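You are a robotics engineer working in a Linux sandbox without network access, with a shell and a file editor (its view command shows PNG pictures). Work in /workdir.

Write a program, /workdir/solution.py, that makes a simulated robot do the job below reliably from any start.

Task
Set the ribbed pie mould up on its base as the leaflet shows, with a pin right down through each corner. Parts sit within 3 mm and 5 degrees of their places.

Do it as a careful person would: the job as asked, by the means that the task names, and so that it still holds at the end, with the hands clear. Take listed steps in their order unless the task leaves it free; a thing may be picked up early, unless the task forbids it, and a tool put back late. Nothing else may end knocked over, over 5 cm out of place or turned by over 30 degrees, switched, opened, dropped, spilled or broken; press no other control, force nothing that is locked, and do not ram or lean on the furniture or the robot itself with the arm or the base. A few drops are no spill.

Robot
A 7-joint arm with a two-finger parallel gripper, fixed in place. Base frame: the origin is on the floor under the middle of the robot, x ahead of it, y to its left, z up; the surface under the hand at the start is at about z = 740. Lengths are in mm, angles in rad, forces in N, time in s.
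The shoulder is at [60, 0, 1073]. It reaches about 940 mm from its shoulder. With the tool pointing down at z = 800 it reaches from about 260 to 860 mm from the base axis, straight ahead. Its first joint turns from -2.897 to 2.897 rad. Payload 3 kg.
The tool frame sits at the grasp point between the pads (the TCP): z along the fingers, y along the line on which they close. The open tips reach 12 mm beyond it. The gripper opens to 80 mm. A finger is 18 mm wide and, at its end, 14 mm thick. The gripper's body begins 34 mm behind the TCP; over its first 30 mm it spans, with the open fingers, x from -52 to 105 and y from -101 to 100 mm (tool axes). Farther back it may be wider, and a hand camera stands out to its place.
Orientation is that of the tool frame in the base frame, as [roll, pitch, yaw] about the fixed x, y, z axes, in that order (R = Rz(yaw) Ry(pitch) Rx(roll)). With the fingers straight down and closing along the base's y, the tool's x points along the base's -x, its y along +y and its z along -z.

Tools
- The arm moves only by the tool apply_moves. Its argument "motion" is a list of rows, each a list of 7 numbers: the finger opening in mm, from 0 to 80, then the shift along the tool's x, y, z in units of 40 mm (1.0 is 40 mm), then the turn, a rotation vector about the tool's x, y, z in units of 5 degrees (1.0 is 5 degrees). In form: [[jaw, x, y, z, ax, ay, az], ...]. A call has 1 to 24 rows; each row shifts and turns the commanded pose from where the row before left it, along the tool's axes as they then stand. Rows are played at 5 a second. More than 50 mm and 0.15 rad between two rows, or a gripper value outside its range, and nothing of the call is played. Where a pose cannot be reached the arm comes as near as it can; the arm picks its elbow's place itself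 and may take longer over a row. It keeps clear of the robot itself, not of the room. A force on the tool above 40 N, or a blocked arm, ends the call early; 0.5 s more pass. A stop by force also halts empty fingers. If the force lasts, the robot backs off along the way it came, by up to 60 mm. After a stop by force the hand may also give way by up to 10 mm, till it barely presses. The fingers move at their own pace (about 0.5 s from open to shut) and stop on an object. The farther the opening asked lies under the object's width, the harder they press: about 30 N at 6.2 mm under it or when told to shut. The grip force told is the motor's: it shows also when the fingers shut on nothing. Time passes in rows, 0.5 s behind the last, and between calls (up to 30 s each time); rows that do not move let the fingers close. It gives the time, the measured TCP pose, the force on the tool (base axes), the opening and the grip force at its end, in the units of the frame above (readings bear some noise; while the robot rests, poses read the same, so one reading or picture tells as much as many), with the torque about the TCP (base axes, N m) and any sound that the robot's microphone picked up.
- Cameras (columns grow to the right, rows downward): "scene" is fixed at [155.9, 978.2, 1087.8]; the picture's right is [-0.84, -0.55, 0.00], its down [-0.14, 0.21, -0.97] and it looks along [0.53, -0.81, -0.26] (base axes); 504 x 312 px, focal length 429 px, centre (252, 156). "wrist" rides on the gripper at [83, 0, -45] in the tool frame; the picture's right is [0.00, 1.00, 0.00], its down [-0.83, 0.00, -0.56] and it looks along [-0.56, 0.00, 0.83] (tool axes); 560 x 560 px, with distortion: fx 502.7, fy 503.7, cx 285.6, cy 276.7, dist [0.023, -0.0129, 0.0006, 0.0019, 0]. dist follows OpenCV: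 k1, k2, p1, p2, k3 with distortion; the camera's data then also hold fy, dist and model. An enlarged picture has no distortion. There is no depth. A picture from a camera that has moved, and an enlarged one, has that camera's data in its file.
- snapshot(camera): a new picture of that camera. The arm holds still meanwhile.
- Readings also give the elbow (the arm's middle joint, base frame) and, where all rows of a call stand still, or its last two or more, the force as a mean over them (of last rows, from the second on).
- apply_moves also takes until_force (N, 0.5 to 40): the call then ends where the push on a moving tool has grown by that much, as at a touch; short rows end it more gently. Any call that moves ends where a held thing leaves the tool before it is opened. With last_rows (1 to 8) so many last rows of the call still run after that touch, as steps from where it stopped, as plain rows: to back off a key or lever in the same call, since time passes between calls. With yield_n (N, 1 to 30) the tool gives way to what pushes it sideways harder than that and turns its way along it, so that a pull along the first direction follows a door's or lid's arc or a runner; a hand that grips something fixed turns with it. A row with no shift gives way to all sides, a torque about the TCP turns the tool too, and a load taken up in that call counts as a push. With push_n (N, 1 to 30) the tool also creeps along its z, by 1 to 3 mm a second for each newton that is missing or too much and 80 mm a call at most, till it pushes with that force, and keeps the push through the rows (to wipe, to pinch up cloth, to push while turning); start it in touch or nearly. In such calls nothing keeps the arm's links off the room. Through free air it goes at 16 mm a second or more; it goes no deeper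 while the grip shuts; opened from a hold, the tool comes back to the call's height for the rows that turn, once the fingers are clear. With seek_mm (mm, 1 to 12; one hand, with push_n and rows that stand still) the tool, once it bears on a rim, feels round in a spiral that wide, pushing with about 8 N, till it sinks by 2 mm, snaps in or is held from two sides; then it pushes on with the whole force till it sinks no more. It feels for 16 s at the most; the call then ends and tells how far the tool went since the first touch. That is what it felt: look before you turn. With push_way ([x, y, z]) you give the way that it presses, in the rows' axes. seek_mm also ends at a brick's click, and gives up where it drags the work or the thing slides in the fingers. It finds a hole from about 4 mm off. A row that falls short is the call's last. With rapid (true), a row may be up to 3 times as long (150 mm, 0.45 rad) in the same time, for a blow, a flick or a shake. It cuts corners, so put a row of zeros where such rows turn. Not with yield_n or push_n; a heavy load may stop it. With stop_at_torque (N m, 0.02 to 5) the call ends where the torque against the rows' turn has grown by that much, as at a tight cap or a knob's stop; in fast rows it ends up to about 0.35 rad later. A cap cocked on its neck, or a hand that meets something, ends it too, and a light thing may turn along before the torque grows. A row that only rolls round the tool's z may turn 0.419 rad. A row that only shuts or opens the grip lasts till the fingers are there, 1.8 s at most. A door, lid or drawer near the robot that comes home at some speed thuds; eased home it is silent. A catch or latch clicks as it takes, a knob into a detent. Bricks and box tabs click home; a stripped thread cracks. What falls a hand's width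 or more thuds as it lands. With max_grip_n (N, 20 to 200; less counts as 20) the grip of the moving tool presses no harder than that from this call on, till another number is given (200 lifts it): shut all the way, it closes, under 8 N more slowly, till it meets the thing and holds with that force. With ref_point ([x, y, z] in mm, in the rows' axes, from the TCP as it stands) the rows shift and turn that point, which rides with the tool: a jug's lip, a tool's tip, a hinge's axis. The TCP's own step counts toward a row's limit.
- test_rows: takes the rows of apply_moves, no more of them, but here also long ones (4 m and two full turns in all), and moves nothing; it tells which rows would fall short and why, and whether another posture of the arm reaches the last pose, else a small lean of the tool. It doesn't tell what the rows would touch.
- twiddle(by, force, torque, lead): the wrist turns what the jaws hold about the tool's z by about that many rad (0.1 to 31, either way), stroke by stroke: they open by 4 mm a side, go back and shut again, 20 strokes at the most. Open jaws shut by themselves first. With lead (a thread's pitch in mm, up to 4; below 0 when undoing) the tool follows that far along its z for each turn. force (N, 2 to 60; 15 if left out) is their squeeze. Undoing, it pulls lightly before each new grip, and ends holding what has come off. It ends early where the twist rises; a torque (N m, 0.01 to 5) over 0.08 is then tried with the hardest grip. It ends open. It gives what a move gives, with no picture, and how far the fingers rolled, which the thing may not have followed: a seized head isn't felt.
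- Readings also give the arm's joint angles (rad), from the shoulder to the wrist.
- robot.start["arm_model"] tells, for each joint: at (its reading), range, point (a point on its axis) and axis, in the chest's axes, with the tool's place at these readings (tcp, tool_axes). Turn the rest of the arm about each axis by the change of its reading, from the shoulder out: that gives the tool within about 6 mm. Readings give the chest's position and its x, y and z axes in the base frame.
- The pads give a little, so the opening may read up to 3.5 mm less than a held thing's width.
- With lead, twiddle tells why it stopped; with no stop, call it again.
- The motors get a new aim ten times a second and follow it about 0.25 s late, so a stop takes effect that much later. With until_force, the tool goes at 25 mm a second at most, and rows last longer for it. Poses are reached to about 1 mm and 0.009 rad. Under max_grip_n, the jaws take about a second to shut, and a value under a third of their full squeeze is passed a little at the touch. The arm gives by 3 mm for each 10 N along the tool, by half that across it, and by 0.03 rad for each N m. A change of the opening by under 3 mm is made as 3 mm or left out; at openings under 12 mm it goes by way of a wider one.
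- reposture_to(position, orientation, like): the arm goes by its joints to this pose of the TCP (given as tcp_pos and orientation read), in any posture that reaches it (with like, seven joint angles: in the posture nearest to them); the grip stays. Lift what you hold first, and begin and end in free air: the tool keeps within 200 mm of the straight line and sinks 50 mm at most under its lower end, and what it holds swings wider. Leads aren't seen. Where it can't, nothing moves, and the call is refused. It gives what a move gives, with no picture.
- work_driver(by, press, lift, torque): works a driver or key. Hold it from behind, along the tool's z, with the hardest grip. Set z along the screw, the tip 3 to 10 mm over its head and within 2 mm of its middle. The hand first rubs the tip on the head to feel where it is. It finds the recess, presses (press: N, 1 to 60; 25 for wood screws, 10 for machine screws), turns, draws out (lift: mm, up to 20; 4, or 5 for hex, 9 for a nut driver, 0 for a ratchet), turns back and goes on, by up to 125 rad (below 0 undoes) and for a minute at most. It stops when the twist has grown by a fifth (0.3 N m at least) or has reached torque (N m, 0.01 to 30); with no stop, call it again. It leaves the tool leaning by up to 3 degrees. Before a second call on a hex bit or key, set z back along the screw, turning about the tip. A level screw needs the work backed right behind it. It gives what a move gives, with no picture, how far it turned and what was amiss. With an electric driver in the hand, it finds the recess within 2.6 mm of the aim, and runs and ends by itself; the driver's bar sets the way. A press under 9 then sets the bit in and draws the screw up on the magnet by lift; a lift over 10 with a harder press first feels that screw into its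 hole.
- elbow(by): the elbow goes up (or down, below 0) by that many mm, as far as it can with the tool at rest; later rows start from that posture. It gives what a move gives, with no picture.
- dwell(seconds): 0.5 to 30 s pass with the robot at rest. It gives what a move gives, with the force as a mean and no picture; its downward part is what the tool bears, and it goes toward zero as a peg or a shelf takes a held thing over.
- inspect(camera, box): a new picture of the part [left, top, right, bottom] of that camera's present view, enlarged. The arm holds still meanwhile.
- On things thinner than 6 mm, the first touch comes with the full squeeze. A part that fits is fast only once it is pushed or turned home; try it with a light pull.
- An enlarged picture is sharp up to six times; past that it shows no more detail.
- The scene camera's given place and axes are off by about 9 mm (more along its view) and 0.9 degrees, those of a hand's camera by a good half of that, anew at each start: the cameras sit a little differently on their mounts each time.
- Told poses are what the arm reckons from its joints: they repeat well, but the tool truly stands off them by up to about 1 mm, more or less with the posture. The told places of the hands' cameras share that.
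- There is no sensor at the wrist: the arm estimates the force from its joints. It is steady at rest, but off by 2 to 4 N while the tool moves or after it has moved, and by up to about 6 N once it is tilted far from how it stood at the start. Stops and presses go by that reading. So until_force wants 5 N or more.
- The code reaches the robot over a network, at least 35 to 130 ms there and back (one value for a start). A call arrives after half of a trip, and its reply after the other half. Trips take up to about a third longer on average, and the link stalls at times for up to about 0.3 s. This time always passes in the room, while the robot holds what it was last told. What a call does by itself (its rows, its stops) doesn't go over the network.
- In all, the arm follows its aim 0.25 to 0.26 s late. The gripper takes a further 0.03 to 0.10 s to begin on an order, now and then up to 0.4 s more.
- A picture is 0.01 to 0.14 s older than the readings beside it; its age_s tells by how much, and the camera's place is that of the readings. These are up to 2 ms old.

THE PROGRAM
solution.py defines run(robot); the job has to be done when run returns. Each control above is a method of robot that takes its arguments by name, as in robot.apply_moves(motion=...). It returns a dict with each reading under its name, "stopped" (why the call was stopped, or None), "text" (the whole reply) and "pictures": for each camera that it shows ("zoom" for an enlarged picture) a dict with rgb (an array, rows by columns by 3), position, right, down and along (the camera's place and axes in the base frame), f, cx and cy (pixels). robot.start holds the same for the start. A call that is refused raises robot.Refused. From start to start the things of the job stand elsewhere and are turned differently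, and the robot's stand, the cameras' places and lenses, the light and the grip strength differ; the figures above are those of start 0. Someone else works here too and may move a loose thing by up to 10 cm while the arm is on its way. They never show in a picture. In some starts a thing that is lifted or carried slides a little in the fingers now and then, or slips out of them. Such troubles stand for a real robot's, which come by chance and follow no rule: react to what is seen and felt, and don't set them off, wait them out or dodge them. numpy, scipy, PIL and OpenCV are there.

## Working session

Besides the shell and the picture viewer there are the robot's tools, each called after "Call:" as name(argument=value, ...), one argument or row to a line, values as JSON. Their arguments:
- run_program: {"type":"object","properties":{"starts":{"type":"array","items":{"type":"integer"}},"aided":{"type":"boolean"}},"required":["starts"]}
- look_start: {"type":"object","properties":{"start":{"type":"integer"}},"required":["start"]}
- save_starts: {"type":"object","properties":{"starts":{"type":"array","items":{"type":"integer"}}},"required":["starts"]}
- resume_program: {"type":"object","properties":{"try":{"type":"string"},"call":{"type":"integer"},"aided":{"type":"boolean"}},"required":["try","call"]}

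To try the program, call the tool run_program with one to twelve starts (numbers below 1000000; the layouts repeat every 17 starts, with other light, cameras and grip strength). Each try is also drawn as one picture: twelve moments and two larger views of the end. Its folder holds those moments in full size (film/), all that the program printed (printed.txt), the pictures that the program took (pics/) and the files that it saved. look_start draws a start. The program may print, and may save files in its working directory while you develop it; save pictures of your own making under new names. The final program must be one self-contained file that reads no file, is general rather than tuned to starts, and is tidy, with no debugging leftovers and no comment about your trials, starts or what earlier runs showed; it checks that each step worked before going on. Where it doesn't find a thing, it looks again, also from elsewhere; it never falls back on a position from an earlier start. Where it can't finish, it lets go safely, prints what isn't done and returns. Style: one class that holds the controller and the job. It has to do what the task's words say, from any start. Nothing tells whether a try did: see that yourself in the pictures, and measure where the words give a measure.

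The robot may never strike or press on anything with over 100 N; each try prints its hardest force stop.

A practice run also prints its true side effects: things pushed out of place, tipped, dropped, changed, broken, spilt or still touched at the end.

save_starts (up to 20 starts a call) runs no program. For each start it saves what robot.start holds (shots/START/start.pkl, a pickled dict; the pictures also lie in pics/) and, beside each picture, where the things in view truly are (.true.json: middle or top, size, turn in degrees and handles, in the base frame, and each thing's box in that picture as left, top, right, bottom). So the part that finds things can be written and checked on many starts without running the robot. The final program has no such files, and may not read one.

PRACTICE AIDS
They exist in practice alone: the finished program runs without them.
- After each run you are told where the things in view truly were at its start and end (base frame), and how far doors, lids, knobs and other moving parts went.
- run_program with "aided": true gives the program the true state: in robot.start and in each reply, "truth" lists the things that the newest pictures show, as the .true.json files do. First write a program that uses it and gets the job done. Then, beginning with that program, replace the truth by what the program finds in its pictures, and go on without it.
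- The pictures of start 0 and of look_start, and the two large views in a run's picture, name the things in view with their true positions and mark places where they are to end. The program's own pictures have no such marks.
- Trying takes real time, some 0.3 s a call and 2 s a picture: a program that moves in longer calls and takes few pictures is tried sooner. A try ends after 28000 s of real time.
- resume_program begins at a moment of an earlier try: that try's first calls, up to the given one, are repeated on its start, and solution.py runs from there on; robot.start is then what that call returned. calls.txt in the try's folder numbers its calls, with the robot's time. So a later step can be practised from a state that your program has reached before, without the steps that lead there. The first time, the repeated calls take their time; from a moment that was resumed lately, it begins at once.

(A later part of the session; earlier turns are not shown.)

```bash
cd /workdir && cat dev/p3_find.py
```

```text
# ---------------------------------------------------------------- finding things

def hue(view):
    """How warm each pixel's colour is: the log of red over blue."""
    smooth = cv2.GaussianBlur(view.rgb, (0, 0), 1.0)
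    return np.log((smooth[..., 0] + 8) / (smooth[..., 2] + 8))


def clear_of_fingers(view):
    """The mask of the pixels that the fingers don't cover."""
    mask = np.ones(view.rgb.shape[:2], np.uint8)
    for low, high in finger_boxes(view.opening):
        corners = np.array(np.meshgrid(*zip(low, high))).reshape(3, -1).T
        hull = cv2.convexHull(project(view, apply(view.tool, corners)).clip(-5000, 5000).astype(np.int32))
        cv2.fillConvexPoly(mask, hull, 0)
    return mask > 0


def patches(view, mask, z, least, grain=5):
    """The mask's patches of at least so many mm2 and grain px across, each as the smallest rectangle round it at height z."""
    mask = cv2.morphologyEx((mask & clear_of_fingers(view)).astype(np.uint8), cv2.MORPH_OPEN, np.ones((grain, grain)))
    found = []
    for contour in cv2.findContours(mask, cv2.RETR_EXTERNAL, cv2.CHAIN_APPROX_NONE)[0]:
        rim = on_plane(view, contour[:, 0], z)[:, :2].astype(np.float32)
        area = cv2.contourArea(rim)
        if area >= least:
            middle, (a, b), angle = cv2.minAreaRect(rim)
            found.append(Record(pose=upright((*middle, TABLE_Z), angle * DEG + (a < b) * np.pi / 2),
                                size=np.array([max(a, b), min(a, b)]), area=area))
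    return sorted(found, key=lambda patch: -patch.area)


def base_patches(view):
    """Dark blue patches that may be the base or a part of it."""
    light, warmth = view.rgb.mean(2), hue(view)
    bright = light > np.percentile(light, 70)
    mask = (light < 0.62 * np.median(light[bright])) & (warmth < np.median(warmth[bright]) - 0.4)
    return [p for p in patches(view, mask, TABLE_Z + BASE_TOP, 2500) if p.size[0] < 290 and p.size[1] < 175]


def whole_base(view, z):
    """The base, where the picture shows all of it, else None."""
    for patch in base_patches(view):
        if np.all(np.abs(patch.size / BASE_HALF / 2 - 1) < 0.18):
            patch.pose[2, 3] = z
            found = fit([view], base_outline, patch.pose, (20, 20, 20, 0, 0, 0.2), (12, 6, 3, 1.5))
            if found.support > 0.55:
                return found.pose
    return None


def plan_view(view, image, z, step):
    """The image as from straight above, on a grid at height z: (its points, the values, which are in view)."""
    corners = on_plane(view, list(product((0, image.shape[1]), (0, image.shape[0]))), z)
    eye = view.pose[:3, 3]
    low, high = [np.clip(f(corners[:, :2], 0), eye[:2] - 520, eye[:2] + 520) for f in (np.min, np.max)]
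    grid = np.stack(np.meshgrid(np.arange(low[0], high[0], step), np.arange(low[1], high[1], step), [z]), -1)[:, :, 0]
    pixels = project(view, grid).astype(np.float32)
    valid = inside(view, pixels, 6) & (cv2.remap(clear_of_fingers(view).astype(np.uint8), pixels, None, 0) > 0)
    return grid, cv2.remap(image.astype(np.float32), pixels, None, cv2.INTER_LINEAR), valid


def bores(view, z):
    """Places at height z where the picture shows a dark spot of a bore's size, the clearest first."""
    grid, plan, valid = plan_view(view, np.log(view.rgb.mean(2) + 15), z, 0.8)
    plan = cv2.GaussianBlur(plan, (0, 0), 1.1)
    ring = np.stack([np.roll(plan, (round(6 * np.sin(a)), round(6 * np.cos(a))), (0, 1))
                     for a in np.arange(10) * np.pi / 5])
    depth = cv2.GaussianBlur(np.partition(ring, 1, axis=0)[1] - plan, (0, 0), 0.8)
    peaks = (depth == cv2.dilate(depth, np.ones((9, 9)))) & (depth > 0.2) & valid
    return grid[peaks][np.argsort(-depth[peaks])][:60]


def glint(view, T, kind):
    """For points along a wall's bead: whether they are in view, and how surely a bright line runs there."""
    points = apply(T, line((2 - kind.half, 0, BEAD_Z + 1), (kind.half - 2, 0, BEAD_Z + 1), 24)[:, 0])
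    across = unit(np.cross(T[:3, 0], points - view.pose[:3, 3]))
    pixels = project(view, points[:, None] + across[:, None] * np.arange(-5, 5.1, 0.5)[:, None])
    profile = sample(tone(view), pixels)[..., 2]
    height = profile[:, 6:15].max(1) - np.maximum(profile[:, :8].min(1), profile[:, 13:].min(1))
    seen = inside(view, pixels[:, 10], 3) & ~behind_fingers(view, points)
    return seen, seen * np.clip((height - 0.05) / 0.12, 0, 1)


def wall_likeness(kind, views, fits):
    """From 0 to 1, how well the pictures show both mouths of a wall and both halves of its bead."""
    x, z = np.concatenate([f.points for f in fits]).T[::2]
    hits = np.concatenate([f.hits for f in fits])
    mouth = (np.abs(x) > kind.half + 0.1) & (z > kind.tube[1] - SINK_DEPTH - 0.1)
    seen, bright = np.sum([glint(view, f.pose, kind) for view, f in zip(views, fits)], 0).reshape(2, 2, -1).sum(2)
    parts = [hits[piece].sum() / (piece.sum() + 4) for piece in (mouth & (x < 0), mouth & (x > 0))]
    return np.prod(np.r_[parts, bright / (seen + 1)] + 0.02) ** 0.25


def walls_in(views, kind, z, others):
    """The walls of this kind that stand at height z in these pictures, the likeliest first."""
    spots = [(spot, view) for view in views for spot in bores(view, z + kind.tube[1] - SINK_DEPTH)
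             if not behind_things(others, view, spot)]
    places = np.array([spot for spot, _ in spots]).reshape(-1, 3)
    outline, found = wall_outline(kind), []
    apart = np.abs(length(places[:, None] - places) - 2 * kind.span)
    for i, j in zip(*np.nonzero(np.triu(apart < 2 + kind.span / 40))):
        way = places[j] - places[i]
        guess = upright((*(places[i] + way / 2)[:2], z), np.arctan2(way[1], way[0]))
        pair = [spots[i][1]] if spots[i][1] is spots[j][1] else [spots[i][1], spots[j][1]]
        fits = [fit([view], outline, guess, (1.5, 1.5, 0.5, 0, 0, 0.02), (1.2, 0.7)) for view in pair]
        found.append(Record(kind=kind, pose=guess, likeness=wall_likeness(kind, pair, fits)))
    walls = []
    for wall in sorted(found, key=lambda wall: -wall.likeness):
        if wall.likeness > 0.48 and all(length(wall.pose[:3, 3] - other.pose[:3, 3]) > 18 for other in walls):
            walls.append(wall)
    return walls


def table_colour(view):
    """The usual (warmth, light) of a picture that shows mostly the table."""
    light = view.rgb.mean(2)
    bright = light > np.percentile(light, 40)
    return np.median(hue(view)[bright]), np.median(light[bright])


def leaflet_in(views, warmth):
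    """The leaflet, or None: a straight border from table to paper, with print on the paper behind it."""
    best, best_score = None, 0.5
    grid = np.stack(np.meshgrid(np.arange(-210, 211, 6.0), [0], np.arange(20, 130, 6.0)), -1).reshape(-1, 3)
    rim = line((-600, 0, 0), (600, 0, 0), 241)[:, 0]
    maps = []
    for view in views:
        light, pale = cv2.GaussianBlur(view.rgb.mean(2), (0, 0), 1), hue(view) < warmth - 0.13
        top = np.percentile(light, 90)
        maps.append(np.stack([pale & (light > 0.7 * top), ~pale, light < 0.4 * top, clear_of_fingers(view)], -1).astype(np.float32))

    def shares(points):
        """How much of paper, table and print the pictures show at these points."""
        total = np.zeros(points.shape[:-1] + (4,))
        for view, kinds in zip(views, maps):
            pixels = project(view, points)
            seen = sample(kinds, pixels)
            total += seen * (seen[..., 3:] * inside(view, pixels)[..., None])
        return np.moveaxis(total[..., :3] / np.maximum(total[..., 3:], 1), -1, 0)

    for view, kinds in zip(views, maps):
        paper = cv2.morphologyEx((kinds[..., 0] * kinds[..., 3]).astype(np.uint8), cv2.MORPH_OPEN, np.ones((3, 3)))
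        lines = cv2.HoughLinesP(cv2.Canny(paper * 255, 50, 100), 1, 0.5 * DEG, 70, minLineLength=130, maxLineGap=12)
        for ends in [] if lines is None else lines.reshape(-1, 2, 2)[:12]:
            a, b = on_plane(view, ends, TABLE_Z)
            if np.cross(b - a, view.pose[:3, 3] - a)[2] > 0:
                a, b = b, a
            T = upright((a + b) / 2, np.arctan2(*(b - a)[1::-1]))
            sheet = T @ pose(turn=(-SHEET_LEAN, 0, 0))
            border = shares(apply(sheet, rim + 5 * EZ))[0] * shares(apply(T, rim - 8 * EY))[1]
            run = np.convolve(border, np.ones(85), "same")
            middle = rim[np.flatnonzero(run >= run.max() - 0.5)].mean(0)
            paper_share, _, print_share = shares(apply(sheet, grid + middle)).mean(1)
            score = run.max() / 85 * min(paper_share / 0.4, 1) * min(print_share / 0.08, 1)
            if score > best_score:
                best, best_score = Record(kind=LEAFLET, pose=sheet @ pose(middle)), score
    return best


def orange(view):
    """A picture that is bright where the colour is as strong as that of the holder's wood or of brass."""
    if not hasattr(view, "orange"):
        smooth = cv2.GaussianBlur(view.rgb, (0, 0), 0.8)
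        view.orange = ((smooth[..., 0] - smooth[..., 2]) / (smooth[..., 0] + smooth[..., 2] + 20))[..., None]
    return view.orange


holder_outline = box_outline(HOLDER_HALF, HOLDER_TOP, -1)


def holder_in(views, warmth, z):
    """The pin holder, or None: an orange block of the right size."""
    found = []
    for view in views:
        red, green = np.moveaxis(cv2.GaussianBlur(view.rgb[..., :2], (0, 0), 1), -1, 0)
        for patch in patches(view, (hue(view) > warmth + 0.45) & (green > 0.42 * red), z + 0.7 * HOLDER_TOP, 5000, 17):
            if 150 < patch.size[0] < 240 and patch.size[1] < 130:
                patch.pose[2, 3] = z
                found.append(fit([view], holder_outline, patch.pose, (20, 20, 1, 0, 0, 0.2), (25, 15, 8, 3, 1.5), orange))
    found = [f for f in found if f.support > 0.5]
    return Record(kind=HOLDER, pose=max(found, key=lambda f: f.hits.sum()).pose) if found else None


def pins_in(view, holder):
    """The pins that stand in the holder, each with its lean along the row of holes."""
    pins = []
    for x in HOLDER_HOLES:
        ring = fit([view], ring_outline, holder.pose @ pose((x, 0, RING_Z)), (3, 2, 0.5, 0, 0, 0.1), (4, 2, 1), orange)
        if ring.support > 0.4:
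            aside = apply(inv(holder.pose), ring.pose[:3, 3])[0] - x
            lean = aside / (RING_Z - 0.6 * HOLDER_TOP)
            pins.append(Record(kind=PIN, pose=holder.pose @ pose((x + aside, 0, RING_Z), (0, lean, 0))))
    return pins


def fit_lying(views, part, reaches, others):
    """Measures a part that lies about flat."""
    if part.kind is PIN:
        return fit(views, pin_outline, part.pose, (5, 3, 5, 0.1, 0.1, 0.02), reaches, orange, others)
    return fit(views, flat_outline(part.kind), part.pose, (5, 4, 5, 0.15, 0.1, 0.06), reaches, tone, others)


def lying_in(view, kind, warmth, z, others):
    """Parts of this kind that may lie at about the height z: patches of their colour and shape, the likeliest first."""
    light, step = view.rgb.mean(2), 1.5
    if kind is PIN:
        colour = np.clip((hue(view) - warmth - 0.25) / 0.25, 0, 1)
    else:
        colour = np.clip((warmth - 0.06 - hue(view)) / 0.08, 0, 1) * (light > 0.4 * np.percentile(light, 75))
    grid, plan, valid = plan_view(view, colour, z + kind.rest, step)
    plan *= valid
    plan[plan > 0] *= ~behind_things(others, view, grid[plan > 0])
    ticks = np.arange(-72, 73) * step
    local = apply(inv(lying(kind, (0, 0, 0), 0)), np.stack(np.meshgrid(ticks, ticks, [0]), -1)[:, :, 0])
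    shape = np.any([np.all((local >= low) & (local <= high), -1) for low, high in kind.boxes], 0).astype(np.float32)
    band = cv2.dilate(shape, np.ones((13, 13))) - cv2.dilate(shape, np.ones((3, 3)))
    stencil = shape / shape.sum() - band / band.sum()
    found = []
    for degrees in range(0, 360, 4):
        turned = cv2.warpAffine(stencil, cv2.getRotationMatrix2D((72, 72), -degrees, 1), stencil.shape)
        _, likeness, _, (column, row) = cv2.minMaxLoc(cv2.filter2D(plan, -1, turned, borderType=cv2.BORDER_CONSTANT))
        found.append(Record(kind=kind, pose=lying(kind, grid[row, column], degrees * DEG), likeness=likeness))
    parts = []
    for part in sorted(found, key=lambda part: -part.likeness):
        if part.likeness > 0.35 and all(length(middle_of(part) - middle_of(other)) > 30
                                        or part.pose[:3, 2] @ other.pose[:3, 2] < 0.8 for other in parts):
            parts.append(part)
    return parts[:6]
```

```bash
cd /workdir && cat dev/p4_plan.py
```

```text
# ---------------------------------------------------------------- reach, room and paths

HALF_TURN = upright((0, 0, 0), np.pi)
FLAT_PITCHES = (0, 15, -15, 28)


def azimuth(point):
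    return np.arctan2(point[1] - SHOULDER[1], point[0] - SHOULDER[0])


def polar(T):
    """A tool pose as [azimuth, radius, height, heading from the azimuth, lean], all seen from the shoulder."""
    lean, heading = lean_and_heading(T)
    around = azimuth(T[:3, 3])
    return np.r_[around, length((T[:3, 3] - SHOULDER)[:2]), T[2, 3], 45 * DEG + wrap(heading - around - 45 * DEG), lean]


def from_polar(q):
    T = pose(turn=q[4:]) @ hand((0, 0, 0), q[0] + q[3])
    T[:3, 3] = SHOULDER[0] + q[1] * np.cos(q[0]), SHOULDER[1] + q[1] * np.sin(q[0]), q[2]
    return T


def spare_reach(T):
    """About how many mm the tool is from the nearest limit of the arm's stretch or of the wrist's roll."""
    way = T[:3, 3] - 207 * T[:3, 2] - SHOULDER
    along = way @ T[:3, 2]
    stretch = np.hypot(along, length(way - along * T[:3, 2]) - 88)
    return min(715 - stretch, stretch - 235, 2 * (160 - abs(polar(T)[3] / DEG - 45)))


def cloud(things):
    """Points all over these things."""
    points = [np.zeros((1, 3))]
    for thing in things:
        for low, high in thing.kind.boxes:
            axes = [np.linspace(a, b, 2 + int((b - a) / 10)) for a, b in zip(low, high)]
            points.append(apply(thing.pose, np.stack(np.meshgrid(*axes), -1).reshape(-1, 3)))
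    return np.concatenate(points)


def gap(T, boxes, points):
    """The least distance of the points from boxes that are given in the frame T."""
    local = apply(inv(T), points)
    return min(length(np.maximum(np.maximum(low - local, local - high), 0)).min() for low, high in boxes)


def strain(T, opening, points, room=14.0):
    """0 for a pose with reach and room to spare; it grows as they dwindle, to infinity."""
    reach = spare_reach(T)
    possible = reach > 0 and apply(T, HAND_CORNERS)[:, 2].min() > TABLE_Z + BASE_TOP + 2
    free = gap(T, HAND_BOXES + finger_boxes(opening), points) if possible else 0
    return np.inf if free < 2 else 8 * (max(0, 1 - reach / 20) ** 2 + max(0, 1 - free / room) ** 2)


def easiest(places, held, opening, points):
    """The place that the hand gets to most easily with a part held so: (strain, place)."""
    options = [(place.cost + sum(strain(shifted(place.pose, above * EZ) @ inv(held), opening, points) for above in (0, 80)),
                place) for place in places]
    return min(options, key=lambda option: option[0], default=(np.inf, None))


def straight(start, goal, step):
    """Poses on the straight line from start to goal, at most step mm apart."""
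    change = inv(start) @ goal
    count = int(np.ceil(max(length(change[:3, 3]) / step, length(turn_of(change)) / 0.08, 1e-6)))
    return [start @ pose(change[:3, 3] * s, turn_of(change) * s) for s in np.arange(1, count + 1) / count]


def arched(start, goal, rise, pull):
    """Poses from start to goal; the hand crosses over rise mm above the higher one and pull mm nearer to the robot."""
    first, last = polar(start), polar(goal)
    stations = np.array([first, first, last, last])
    stations[1:3, 2] = max(first[2], last[2]) + rise
    farthest = max(max(first[1], last[1]) - pull, 400)
    stations[1:3, 1] = np.minimum(stations[1:3, 1], farthest)
    poses = []
    for a, b in zip(stations, stations[1:]):
        d = b - a
        way = length(np.array([d[0] * max(a[1], b[1]), d[1], d[2]]))
        count = int(np.ceil(max(way / 42, (abs(d[0] + d[3]) + length(d[4:])) / 0.14)))
        poses += [from_polar(a + d * k / count) for k in range(1, count + 1)]
    return poses or [goal]


def both_ways(values):
    return sorted({sign * value for value in values for sign in (1, -1)})


def grips(kind):
    """The ways to grip a standing part, the best first: its cost, the hand's pose on it, and its own in the hand."""
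    ways = []
    for (i, offset), (j, height), pitch, roll in product(
            enumerate(kind.offsets), enumerate(kind.heights), both_ways(kind.pitches), both_ways(kind.rolls)):
        place = (-offset, 0, height)
        cost = 0.3 * i + 0.8 * j + abs(pitch) / 6 + abs(roll) / kind.rolls[1] * 0.6
        ways += [Record(cost=cost, hand=turn @ hand(place, 0, pitch * DEG, roll * DEG),
                        held=inv(hand(place, 0, pitch * DEG))) for turn in (np.eye(4), HALF_TURN)]
    return sorted(ways, key=lambda way: way.cost)


def on_tips(point, heading, pitch):
    """The tool pose that has the lowest edge of the fingertips at this point."""
    return hand(point, heading, pitch * DEG) @ pose((6 * np.sign(pitch), 0, -FINGER_TIP))


def flat_grips(kind):
    """The same for a lying part: across a pin's ring, or between the foot and the bead of a wall."""
    offsets = (0,) if kind is PIN else both_ways(np.arange(0, kind.half - 15, 10))
    ways = []
    for offset, heading, pitch in product(offsets, (0, np.pi), FLAT_PITCHES):
        T = inv(lying(kind, (0, 0, 0), 0)) @ on_tips((offset, 0, 1 - kind.rest), heading + (kind is PIN) * np.pi / 2, pitch)
        ways.append(Record(cost=abs(offset) / 25 + abs(pitch) / 8, hand=T, held=inv(T)))
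    return sorted(ways, key=lambda way: way.cost)
```

```bash
cd /workdir && cat dev/p5_job.py | head -420
```

```text
# ---------------------------------------------------------------- the job

ORDER = (END, SIDE, PIN)
GRASP_MARGIN, RELEASE_MARGIN = 20.0, 12.0
MOST_SETBACKS, MOST_STEPS = 12, 60


class MouldJob:
    """The controller and the job.  A step that goes wrong raises RuntimeError; the job then looks anew and goes on."""

    def __init__(self, robot):
        self.robot = robot
        self.note(robot.start)
        self.jaw = 80.0
        self.mount = np.eye(4)
        self.camera = inv(self.tool) @ camera_pose(robot.start["pictures"]["wrist"])
        self.base = self.leaflet = self.holder = self.held = self.warmth = self.last_seen = None
        self.table = TABLE_Z
        self.loose, self.fallen, self.homes = [], [], []
        # A slot's place is where its part belongs, its pose where that was seen (None while empty), on the base.
        self.slots = [Record(kind=kind, place=upright(at, yaw), pose=None) for kind, at, yaw in (
            [(END, (x, 0, GROOVE_FLOOR), np.pi / 2) for x in (-CORNER_X, CORNER_X)]
            + [(SIDE, (0, y, GROOVE_FLOOR), 0) for y in (-CORNER_Y, CORNER_Y)]
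            + [(PIN, (x, y, GROOVE_FLOOR + PIN_LENGTH), 0) for x in (-CORNER_X, CORNER_X) for y in (-CORNER_Y, CORNER_Y)])]

    # ------------------------------------------------------------ what is known

    def fitted(self):
        return [slot for slot in self.slots if slot.pose is not None]

    def empty(self, kind):
        return [slot for slot in self.slots if slot.kind is kind and slot.pose is None]

    def at_hand(self, kind):
        return [part for part in self.loose if part.kind is kind]

    def unseen(self):
        """The kinds of which a part is not accounted for."""
        return [kind for kind in ORDER if sum(part.kind is kind for part in self.loose + self.fallen) < len(self.empty(kind))]

    def forget(self, part):
        self.last_seen = middle_of(part)
        self.loose, self.fallen = ([other for other in parts if other is not part] for parts in (self.loose, self.fallen))

    def around(self, but=None):
        """All that is known to stand or lie about, besides the mould."""
        return [thing for thing in self.loose + self.fallen + [self.holder, self.leaflet] if thing and thing is not but]

    def things(self, but=None):
        return self.around(but) + [Record(kind=slot.kind, pose=self.base @ slot.pose) for slot in self.fitted() if slot is not but]

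    def obstacles(self, but=None):
        return cloud(self.things(but) + ([] if self.base is None else [Record(kind=BASE, pose=self.base)]))

    def load(self):
        return [Record(kind=self.held.kind, pose=self.tool @ self.held.pose)] if self.held else []

    def off_base(self, point):
        """How far the point is outside the base, seen from above."""
        return length(np.maximum(np.abs(apply(inv(self.base), point)[:2]) - BASE_HALF, 0))

    def far_out(self, point):
        """A cost that grows as the point leaves the part of the table on which the things stood."""
        marks = [T[:2, 3] for T in self.homes + [thing.pose for thing in (self.holder, self.leaflet) if thing]]
        corners = apply(self.base, [(x, y, 0) for x in both_ways(BASE_HALF[:1]) for y in both_ways(BASE_HALF[1:])])[:, :2]
        hull = cv2.convexHull(np.float32(marks + list(corners)))
        return (max(0, -cv2.pointPolygonTest(hull, (float(point[0]), float(point[1])), True)) / 40) ** 2

    # ------------------------------------------------------------ moving

    def note(self, reply):
        self.tool = pose(reply["tcp_pos"], Rotation.from_euler("xyz", reply["orientation"]).as_rotvec())
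        self.opening, self.joints = reply["opening"], np.array(reply["joint angles"])

    def play(self, poses, **options):
        """Takes the tool through these poses; tells whether something stopped it."""
        steps = [inv(a) @ b for a, b in zip([self.tool] + poses, poses)]
        rows = [[self.jaw] + np.r_[step[:3, 3] / 40, turn_of(step) / (5 * DEG)].tolist() for step in steps]
        for first in range(0, len(rows), 24):
            reply = self.robot.apply_moves(motion=rows[first:first + 24], **options)
            self.note(reply)
            if self.held and self.opening < 1.0:
                name, self.held, self.last_seen = self.held.kind.name, None, np.r_[self.tool[:2, 3], self.table]
                raise RuntimeError(f"the {name} slipped out of the fingers")
            if reply["stopped"]:
                return True
        return False

    def glide(self, goal, step=25.0, **options):
        return self.play(straight(self.tool, goal, step), **options)

    def rise(self, by, step=25.0, **options):
        return self.glide(shifted(self.tool, by * EZ), step, **options)

    def jaws(self, opening):
        self.jaw = opening
        self.play([self.tool] * 3)

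    def travel(self, goal):
        """Goes to goal by the lowest path that keeps the hand and its load off everything; tells whether it got there."""
        points = self.obstacles()

        def room(T):
            free = gap(T, HAND_BOXES + finger_boxes(max(self.jaw, self.opening)), points)
            return min(free, gap(T @ self.held.pose, self.held.kind.boxes, points)) if self.held else free

        wanted = min(20, room(self.tool) - 2, room(goal) - 2)
        best, best_margin = None, -np.inf
        for rise, pull in sorted(product((0, 40, 90, 160), (0, 60, 130, 220)), key=sum):
            poses = arched(self.tool, goal, rise, pull)
            margin = min(min(room(T) - wanted, spare_reach(T) - min(0, spare_reach(self.tool))) for T in poses)
            if margin > best_margin:
                best, best_margin = poses, margin
            if margin >= 0:
                break
        if self.play(best):
            raise RuntimeError("the hand was stopped on its way")
        if 2.5 < length(self.tool[:3, 3] - goal[:3, 3]) < 30:
            self.glide(goal)
        return length(self.tool[:3, 3] - goal[:3, 3]) < 5

    def reach(self, goal):
        if not self.travel(goal):
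            raise RuntimeError("the arm did not get where it was sent")

    def straighten(self):
        """Brings the elbow back over the arm's plane, before its drift winds a joint up.  For an empty hand, high up."""
        like = self.joints.copy()
        like[[0, 2, 4]] = azimuth(self.tool[:3, 3]), 0, 0
        if abs(self.joints[2]) > 0.35 and not self.held:
            with suppress(self.robot.Refused):
                self.note(self.robot.reposture_to(position=self.tool[:3, 3].tolist(), like=like.tolist(),
                                                  orientation=Rotation.from_matrix(self.tool[:3, :3]).as_euler("xyz").tolist()))

    def settle(self, goal, points, tolerance=0.35, shake=2.0):
        """Corrects the pose until these points of the tool frame are where goal puts them.

        The joints stick, so each correction comes down from a little aside.
        """
        for _ in range(6):
            error = apply(self.tool, points) - apply(goal, points)
            if length(error * (1, 1, 0.4)).max() < tolerance:
                return
            aside = shifted(goal, (shake, shake, 4)) @ upright((0, 0, 0), 0.01 * shake)
            self.play(straight(self.tool, aside, 25) + [shifted(goal, 3 * EZ), goal])

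    def touch_down(self, goal):
        """Comes down to where goal should touch, and eases off; tells whether the touch was at about that height."""
        touched = (self.glide(shifted(goal, 8 * EZ), 10, until_force=10)
                   or self.glide(shifted(goal, -10 * EZ), 1.2, until_force=6))
        self.rise(1.0)
        return touched and self.tool[2, 3] < goal[2, 3] + 4

    # ------------------------------------------------------------ looking

    def look(self):
        return view_of(self.robot.snapshot(camera="wrist")["pictures"]["wrist"], self.mount, self.camera, self.opening)

    def look_from(self, T):
        if self.travel(T):
            self.straighten()
        return self.look()

    def aimed(self, point, distance, heading, pitch):
        """The tool pose from which the camera looks at the point."""
        T = hand((0, 0, 0), heading, pitch * DEG)
        return shifted(T, point - apply(T @ self.camera, distance * EZ))

    def look_at(self, point, distance, headings, pitches):
        """Takes a picture of the point from the first of these directions that is open."""
        self.jaw = self.jaw if self.held else 80.0
        points = self.obstacles()
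        poses = [self.aimed(point, distance + more, heading, pitch)
                 for more in (0, 40, 90) for heading in headings for pitch in pitches]
        return self.look_from(min(poses, key=lambda T: strain(T, self.jaw, points, 30)))

    def look_down_at(self, point):
        return self.look_at(point, 340, [azimuth(point)], (14, 7, 0, -7))

    def look_across(self, T, height, distance, pitches):
        """Takes a picture of an oblong thing from one of its long sides."""
        middle = T[:3, 3] + height * EZ
        headings = sorted((yaw_of(T) + turn for turn in (np.pi / 2, -np.pi / 2)),
                          key=lambda heading: abs(wrap(heading - azimuth(middle))))
        return self.look_at(middle, distance, headings, pitches)

    def sweep(self, middle, stagger=0.0):
        """Yields pictures from high up, on a near and a far arc about this azimuth."""
        self.jaw = 80.0
        near = [(turn, 400, 12) for turn in (52, 18, -18, -52)]
        far = [(turn, 650, 5) for turn in (-44, -22, 0, 22, 44)]
        for turn, radius, pitch in near + far:
            heading = middle + (turn + stagger) * DEG
            yield self.look_from(hand(SHOULDER + radius * level(heading), heading, pitch * DEG))

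    def find_base(self):
        """Seeks the empty base until a picture shows all of it."""
        start = azimuth(self.tool[:3, 3])
        for view in chain([self.look()], *(self.sweep(start + turn * DEG) for turn in (-20, 40, -80))):
            for patch in base_patches(view)[:2]:
                for _ in range(3):
                    if not 250 < length((patch.pose[:3, 3] - SHOULDER)[:2]) < 950:
                        break
                    close = self.look_at(patch.pose[:3, 3], 410, [azimuth(patch.pose[:3, 3])], (8, 0))
                    base = whole_base(close, self.table)
                    if base is not None:
                        self.warmth = table_colour(close)[0]
                        return base
                    patch = (base_patches(close) or [patch])[0]
        raise RuntimeError("the base was not found")

    def calibrate(self):
        """Finds how the camera sits on the hand, from pictures that show the base in different places."""
        base = self.find_base()
        views, seats = [], []
        for self.jaw, turn, pitch, distance, aside in (
                (60, 0, 0, 410, 90), (30, -70, 8, 390, 0), (60, 0, 26, 350, -80),
                (30, 0, 12, 380, 90), (60, 70, 8, 390, -80), (30, 130, 22, 380, 0)):
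            heading = azimuth(base[:3, 3]) + turn * DEG
            views.append(self.look_from(self.aimed(base[:3, 3] + aside * level(heading + np.pi / 2), distance, heading, pitch)))
            seats.append(inv(self.tool) @ views[-1].told)
        seat = pose(np.mean(seats, 0)[:3, 3], turn_of(np.mean(seats, 0)))
        for view in views:
            view.tool = view.told @ inv(seat)
        found = fit_mount(views, base)
        if not found:
            raise RuntimeError("the pictures of the base don't agree")
        self.mount, self.base = found
        self.camera, self.table = seat @ self.mount, self.base[2, 3]

    def note_walls(self, views):
        """Adds the standing walls in these pictures to the loose parts, in place of those thought to be there."""
        screens = [thing for thing in (self.leaflet, self.holder) if thing]
        for kind in (END, SIDE):
            taken = [self.base @ slot.pose for slot in self.fitted() if slot.kind is kind]
            walls = [wall for height in (0, (GROOVE_FLOOR + BASE_TOP) / 2)
                     for wall in walls_in(views, kind, self.table + height, screens)
                     if (self.off_base(wall.pose[:3, 3]) > 0) == (height == 0)
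                     and all(length(wall.pose[:2, 3] - T[:2, 3]) > 25 for T in taken)]
            known = [part for part in self.at_hand(kind)
                     if all(length(part.pose[:3, 3] - wall.pose[:3, 3]) > 18 for wall in walls)]
            self.loose = [part for part in self.loose if part.kind is not kind] + (walls + known)[:len(self.empty(kind))]

    def note_holder(self, views):
        """Takes the holder's place over from these pictures, with its pins; tells whether they show it."""
        holder = holder_in(views, self.warmth, self.table)
        if holder and self.holder:
            if holder.pose[:3, 0] @ self.holder.pose[:3, 0] < 0:
                holder.pose = holder.pose @ HALF_TURN
            self.move_holder(holder.pose)
        elif holder:
            self.holder = holder
            self.loose += [Record(kind=PIN, pose=holder.pose @ pose((x, 0, RING_Z))) for x in HOLDER_HOLES]
        return holder is not None

    def move_holder(self, T):
        change = T @ inv(self.holder.pose)
        for thing in [self.holder] + [pin for pin in self.at_hand(PIN) if self.off_base(pin.pose[:3, 3]) > 0]:
            thing.pose = change @ thing.pose

    def track_holder(self, view):
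        """Measures the holder; tells whether it is about where it was."""
        found = fit([view], holder_outline, self.holder.pose, (3, 3, 0.7, 0, 0, 0.02), (5, 2.5, 1.2), orange, self.load())
        if found.support > 0.4:
            self.move_holder(found.pose)
        return found.support > 0.4

    def count_pins(self):
        """Looks which pins stand in the holder."""
        view = self.look_across(self.holder.pose, 60, 290, (0, -6, 6))
        if not self.note_holder([view]):
            self.survey()
            view = self.look_across(self.holder.pose, 60, 290, (0, -6, 6))
            if not self.note_holder([view]):
                raise RuntimeError("the pin holder was not found")
        self.loose = [part for part in self.loose if part.kind is not PIN or self.off_base(part.pose[:3, 3]) == 0]
        self.loose += pins_in(view, self.holder)

    def note_fallen(self, views):
        """Seeks the parts that are not accounted for among what lies flat in these pictures, and looks closer."""
        for kind in self.unseen():
            guesses = [(fit_lying([view], guess, (6, 3, 1.5, 1), self.things()), guess) for view in views
                       for guess in lying_in(view, kind, self.warmth, self.table, self.things())]
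            for rough, part in sorted(guesses, key=lambda pair: -pair[0].support * pair[1].likeness)[:3]:
                if rough.support > 0.3 and kind in self.unseen() and all(
                        length(middle_of(part) - middle_of(other)) > 15 for other in self.fallen):
                    part.pose, spot = rough.pose, middle_of(part)
                    close = [self.look_at(spot, 270, [azimuth(spot) + turn * DEG], (14, 7, 0, -7)) for turn in (-35, 55)]
                    found = fit_lying(close, part, (8, 4, 2, 1, 0.6), self.things())
                    if found.support > 0.45:
                        part.pose = found.pose
                        self.fallen.append(part)

    def note_all(self, views):
        self.note_holder(views)
        self.note_walls(views)
        self.note_fallen(views)

    def survey(self):
        """Looks the table over for the leaflet, the pin holder and the parts that are still needed."""
        for stagger in (0, 12, -30, 32):
            views = list(self.sweep(azimuth(self.base[:3, 3]), stagger))
            self.leaflet = leaflet_in(views, self.warmth) or self.leaflet
            self.note_all(views)
            if not self.unseen():
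                break
        self.homes = self.homes or [part.pose for part in self.loose if part.kind is not PIN]

    def seek(self):
        """Looks for the parts that are not accounted for: where one was last seen, then all over the table."""
        if self.last_seen is not None:
            self.note_all([self.look_down_at(self.last_seen)])
            if PIN in self.unseen() and self.holder:
                self.count_pins()
        if self.unseen():
            self.survey()
        self.last_seen = None

    def track_base(self, view):
        """Measures the base, roughly with its walls, then by its own edges; tells whether it is about where it was."""
        rough = fit([view], mould_outline(self.fitted()), self.base, (3, 3, 0.7, 0, 0, 0.02), (4, 2.5, 1.5),
                    others=self.around() + self.load(), play=0.4)
        found = fit([view], base_outline, rough.pose, (1.5, 1.5, 0.5, 0, 0, 0.01), (4, 2, 1, 0.5),
                    others=self.things() + self.load(), play=0.1)
        edges = [np.abs(found.points[:, axis]) > BASE_HALF[axis] - 1 for axis in (0, 1)]
        there = rough.support > 0.35 and all(found.hits[edge].sum() >= 0.3 * (edge.sum() - 8) for edge in edges)
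        if there:
            self.base = found.pose
        return there

    def refind_base(self):
        """Seeks the base from above, round where it was."""
        old = self.base
        for aside in (0, 80, -80):
            view = self.look_down_at(old[:3, 3] + aside * level(azimuth(old[:3, 3]) + np.pi / 2))
            if self.track_base(view):
                return
            for patch in base_patches(view):
                yaw = yaw_of(old) + wrap(yaw_of(patch.pose) - yaw_of(old), np.pi)
                rough = upright((*patch.pose[:2, 3], self.table), yaw)
                self.base = fit([view], base_outline, rough, (20, 20, 1, 0, 0, 0.2), (25, 12, 6, 3)).pose
                if self.track_base(view):
                    return
            self.base = old
        raise RuntimeError("the base is no longer where it was")

    def seated(self, slot, view):
        """The pose on the base of the part that the picture shows in this slot, or None."""
        guess = self.base @ slot.place
        if slot.kind is PIN:
            found = best_fit([view], ring_outline, guess, [upright((0, 0, 0), turn * DEG) for turn in range(20, 180, 20)],
                             (2, 1.5, 1.5, 0, 0, 0.15), (4, 2.5, 1.2, 0.6), orange, self.load(), enough=0.5)
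            there = found.support > 0.3
        else:
            found = best_fit([view], wall_outline(slot.kind, BASE_TOP), guess, [pose((0, y, 0)) for y in (-1.2, 1.2)],
                             (1, 1, 0.3, 0.005, 0.005, 0.015), (2, 1, 0.5, 0.4), others=self.things(but=slot) + self.load())
            seen, bright = glint(view, found.pose, slot.kind)
            there = found.support + bright.sum() / (seen.sum() + 1) > 0.95
        return inv(self.base) @ found.pose if there and length(found.pose[:3, 3] - guess[:3, 3]) < 4 else None

    def check(self):
        """Looks whether all that was put in sits in its place, and measures it anew."""
        doubtful = self.fitted()
        for pitches in ((14, 6, 0), (0, -8), (26, 20)):
            view = self.look_across(self.base, 30, 290, pitches)
            if not self.track_base(view):
                self.refind_base()
                continue
            seats = [(slot, self.seated(slot, view)) for slot in doubtful]
            doubtful = [slot for slot, seat in seats
                        if seat is None or abs(wrap(yaw_of(seat) - yaw_of(slot.place), np.pi)) > 4 * DEG]
            for slot, seat in seats:
                slot.pose = slot.pose if seat is None else seat
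            if not doubtful:
                return view
        for slot in doubtful:
            slot.pose, self.last_seen = None, self.base[:3, 3]
        raise RuntimeError("not all parts sit where they were put")

    # ------------------------------------------------------------ picking a part up

    def open_slots(self, kind):
        """The empty slots, each either way round, as places for a part."""
        return [Record(pose=self.base @ slot.place @ turn, cost=0, slot=slot, on_base=slot.place @ turn)
                for slot in self.empty(kind) for turn in (np.eye(4), HALF_TURN)]

    def free_spots(self, kind):
        """Places where a part can stand and wait: where the walls stood, or the holder's empty holes."""
        if kind is PIN:
            spots = [self.holder.pose @ pose((x, 0, RING_Z)) for x in HOLDER_HOLES]
            points = cloud(self.at_hand(PIN) + self.fallen)
        else:
            spots = [T @ pose((0, aside, 0)) for T in self.homes for aside in (0, -50, 50)]
            points = self.obstacles()
        return [Record(pose=T @ turn, cost=self.far_out(T[:3, 3])) for T in spots
                if gap(T, kind.boxes, points) > 15 for turn in (np.eye(4), HALF_TURN)]

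    def shows(self, kind, held):
        """Whether the camera sees the far tube of a wall that is held so."""
        mouth = apply(inv(self.camera) @ held, (-kind.span, 0, kind.tube[1]))
        return mouth[2] > 30 and -0.36 < mouth[1] / mouth[2] < 0.2

    def plan_grip(self, parts, places):
        """Chooses one of these like parts, and a grip with which it can be taken and brought to one of the places."""
        kind, flat = parts[0].kind, lies(parts[0].pose)
        width = kind.width if flat else kind.thickness
        clouds = [(part, self.obstacles(but=part), cloud([part])) for part in parts]
        best, least = None, np.inf
        for grip in flat_grips(kind) if flat else grips(kind):
            if grip.cost < least and (flat or kind is PIN or self.shows(kind, grip.held)):
                for (part, points, own), margin in product(clouds, (GRASP_MARGIN - 2, 9) if flat else (GRASP_MARGIN,)):
                    T = part.pose @ grip.hand
                    total = grip.cost + sum(strain(shifted(T, by * EZ), width + margin, points) for by in (0, 45, 90))
                    total += (GRASP_MARGIN - margin) / 2
                    if total < least and gap(T, HAND_BOXES, own) > 5:
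                        total += easiest(places, grip.held, width + RELEASE_MARGIN, points)[0]
                        if total < least:
                            best, least = Record(part=part, grip=grip, width=width, opening=width + margin), total
```

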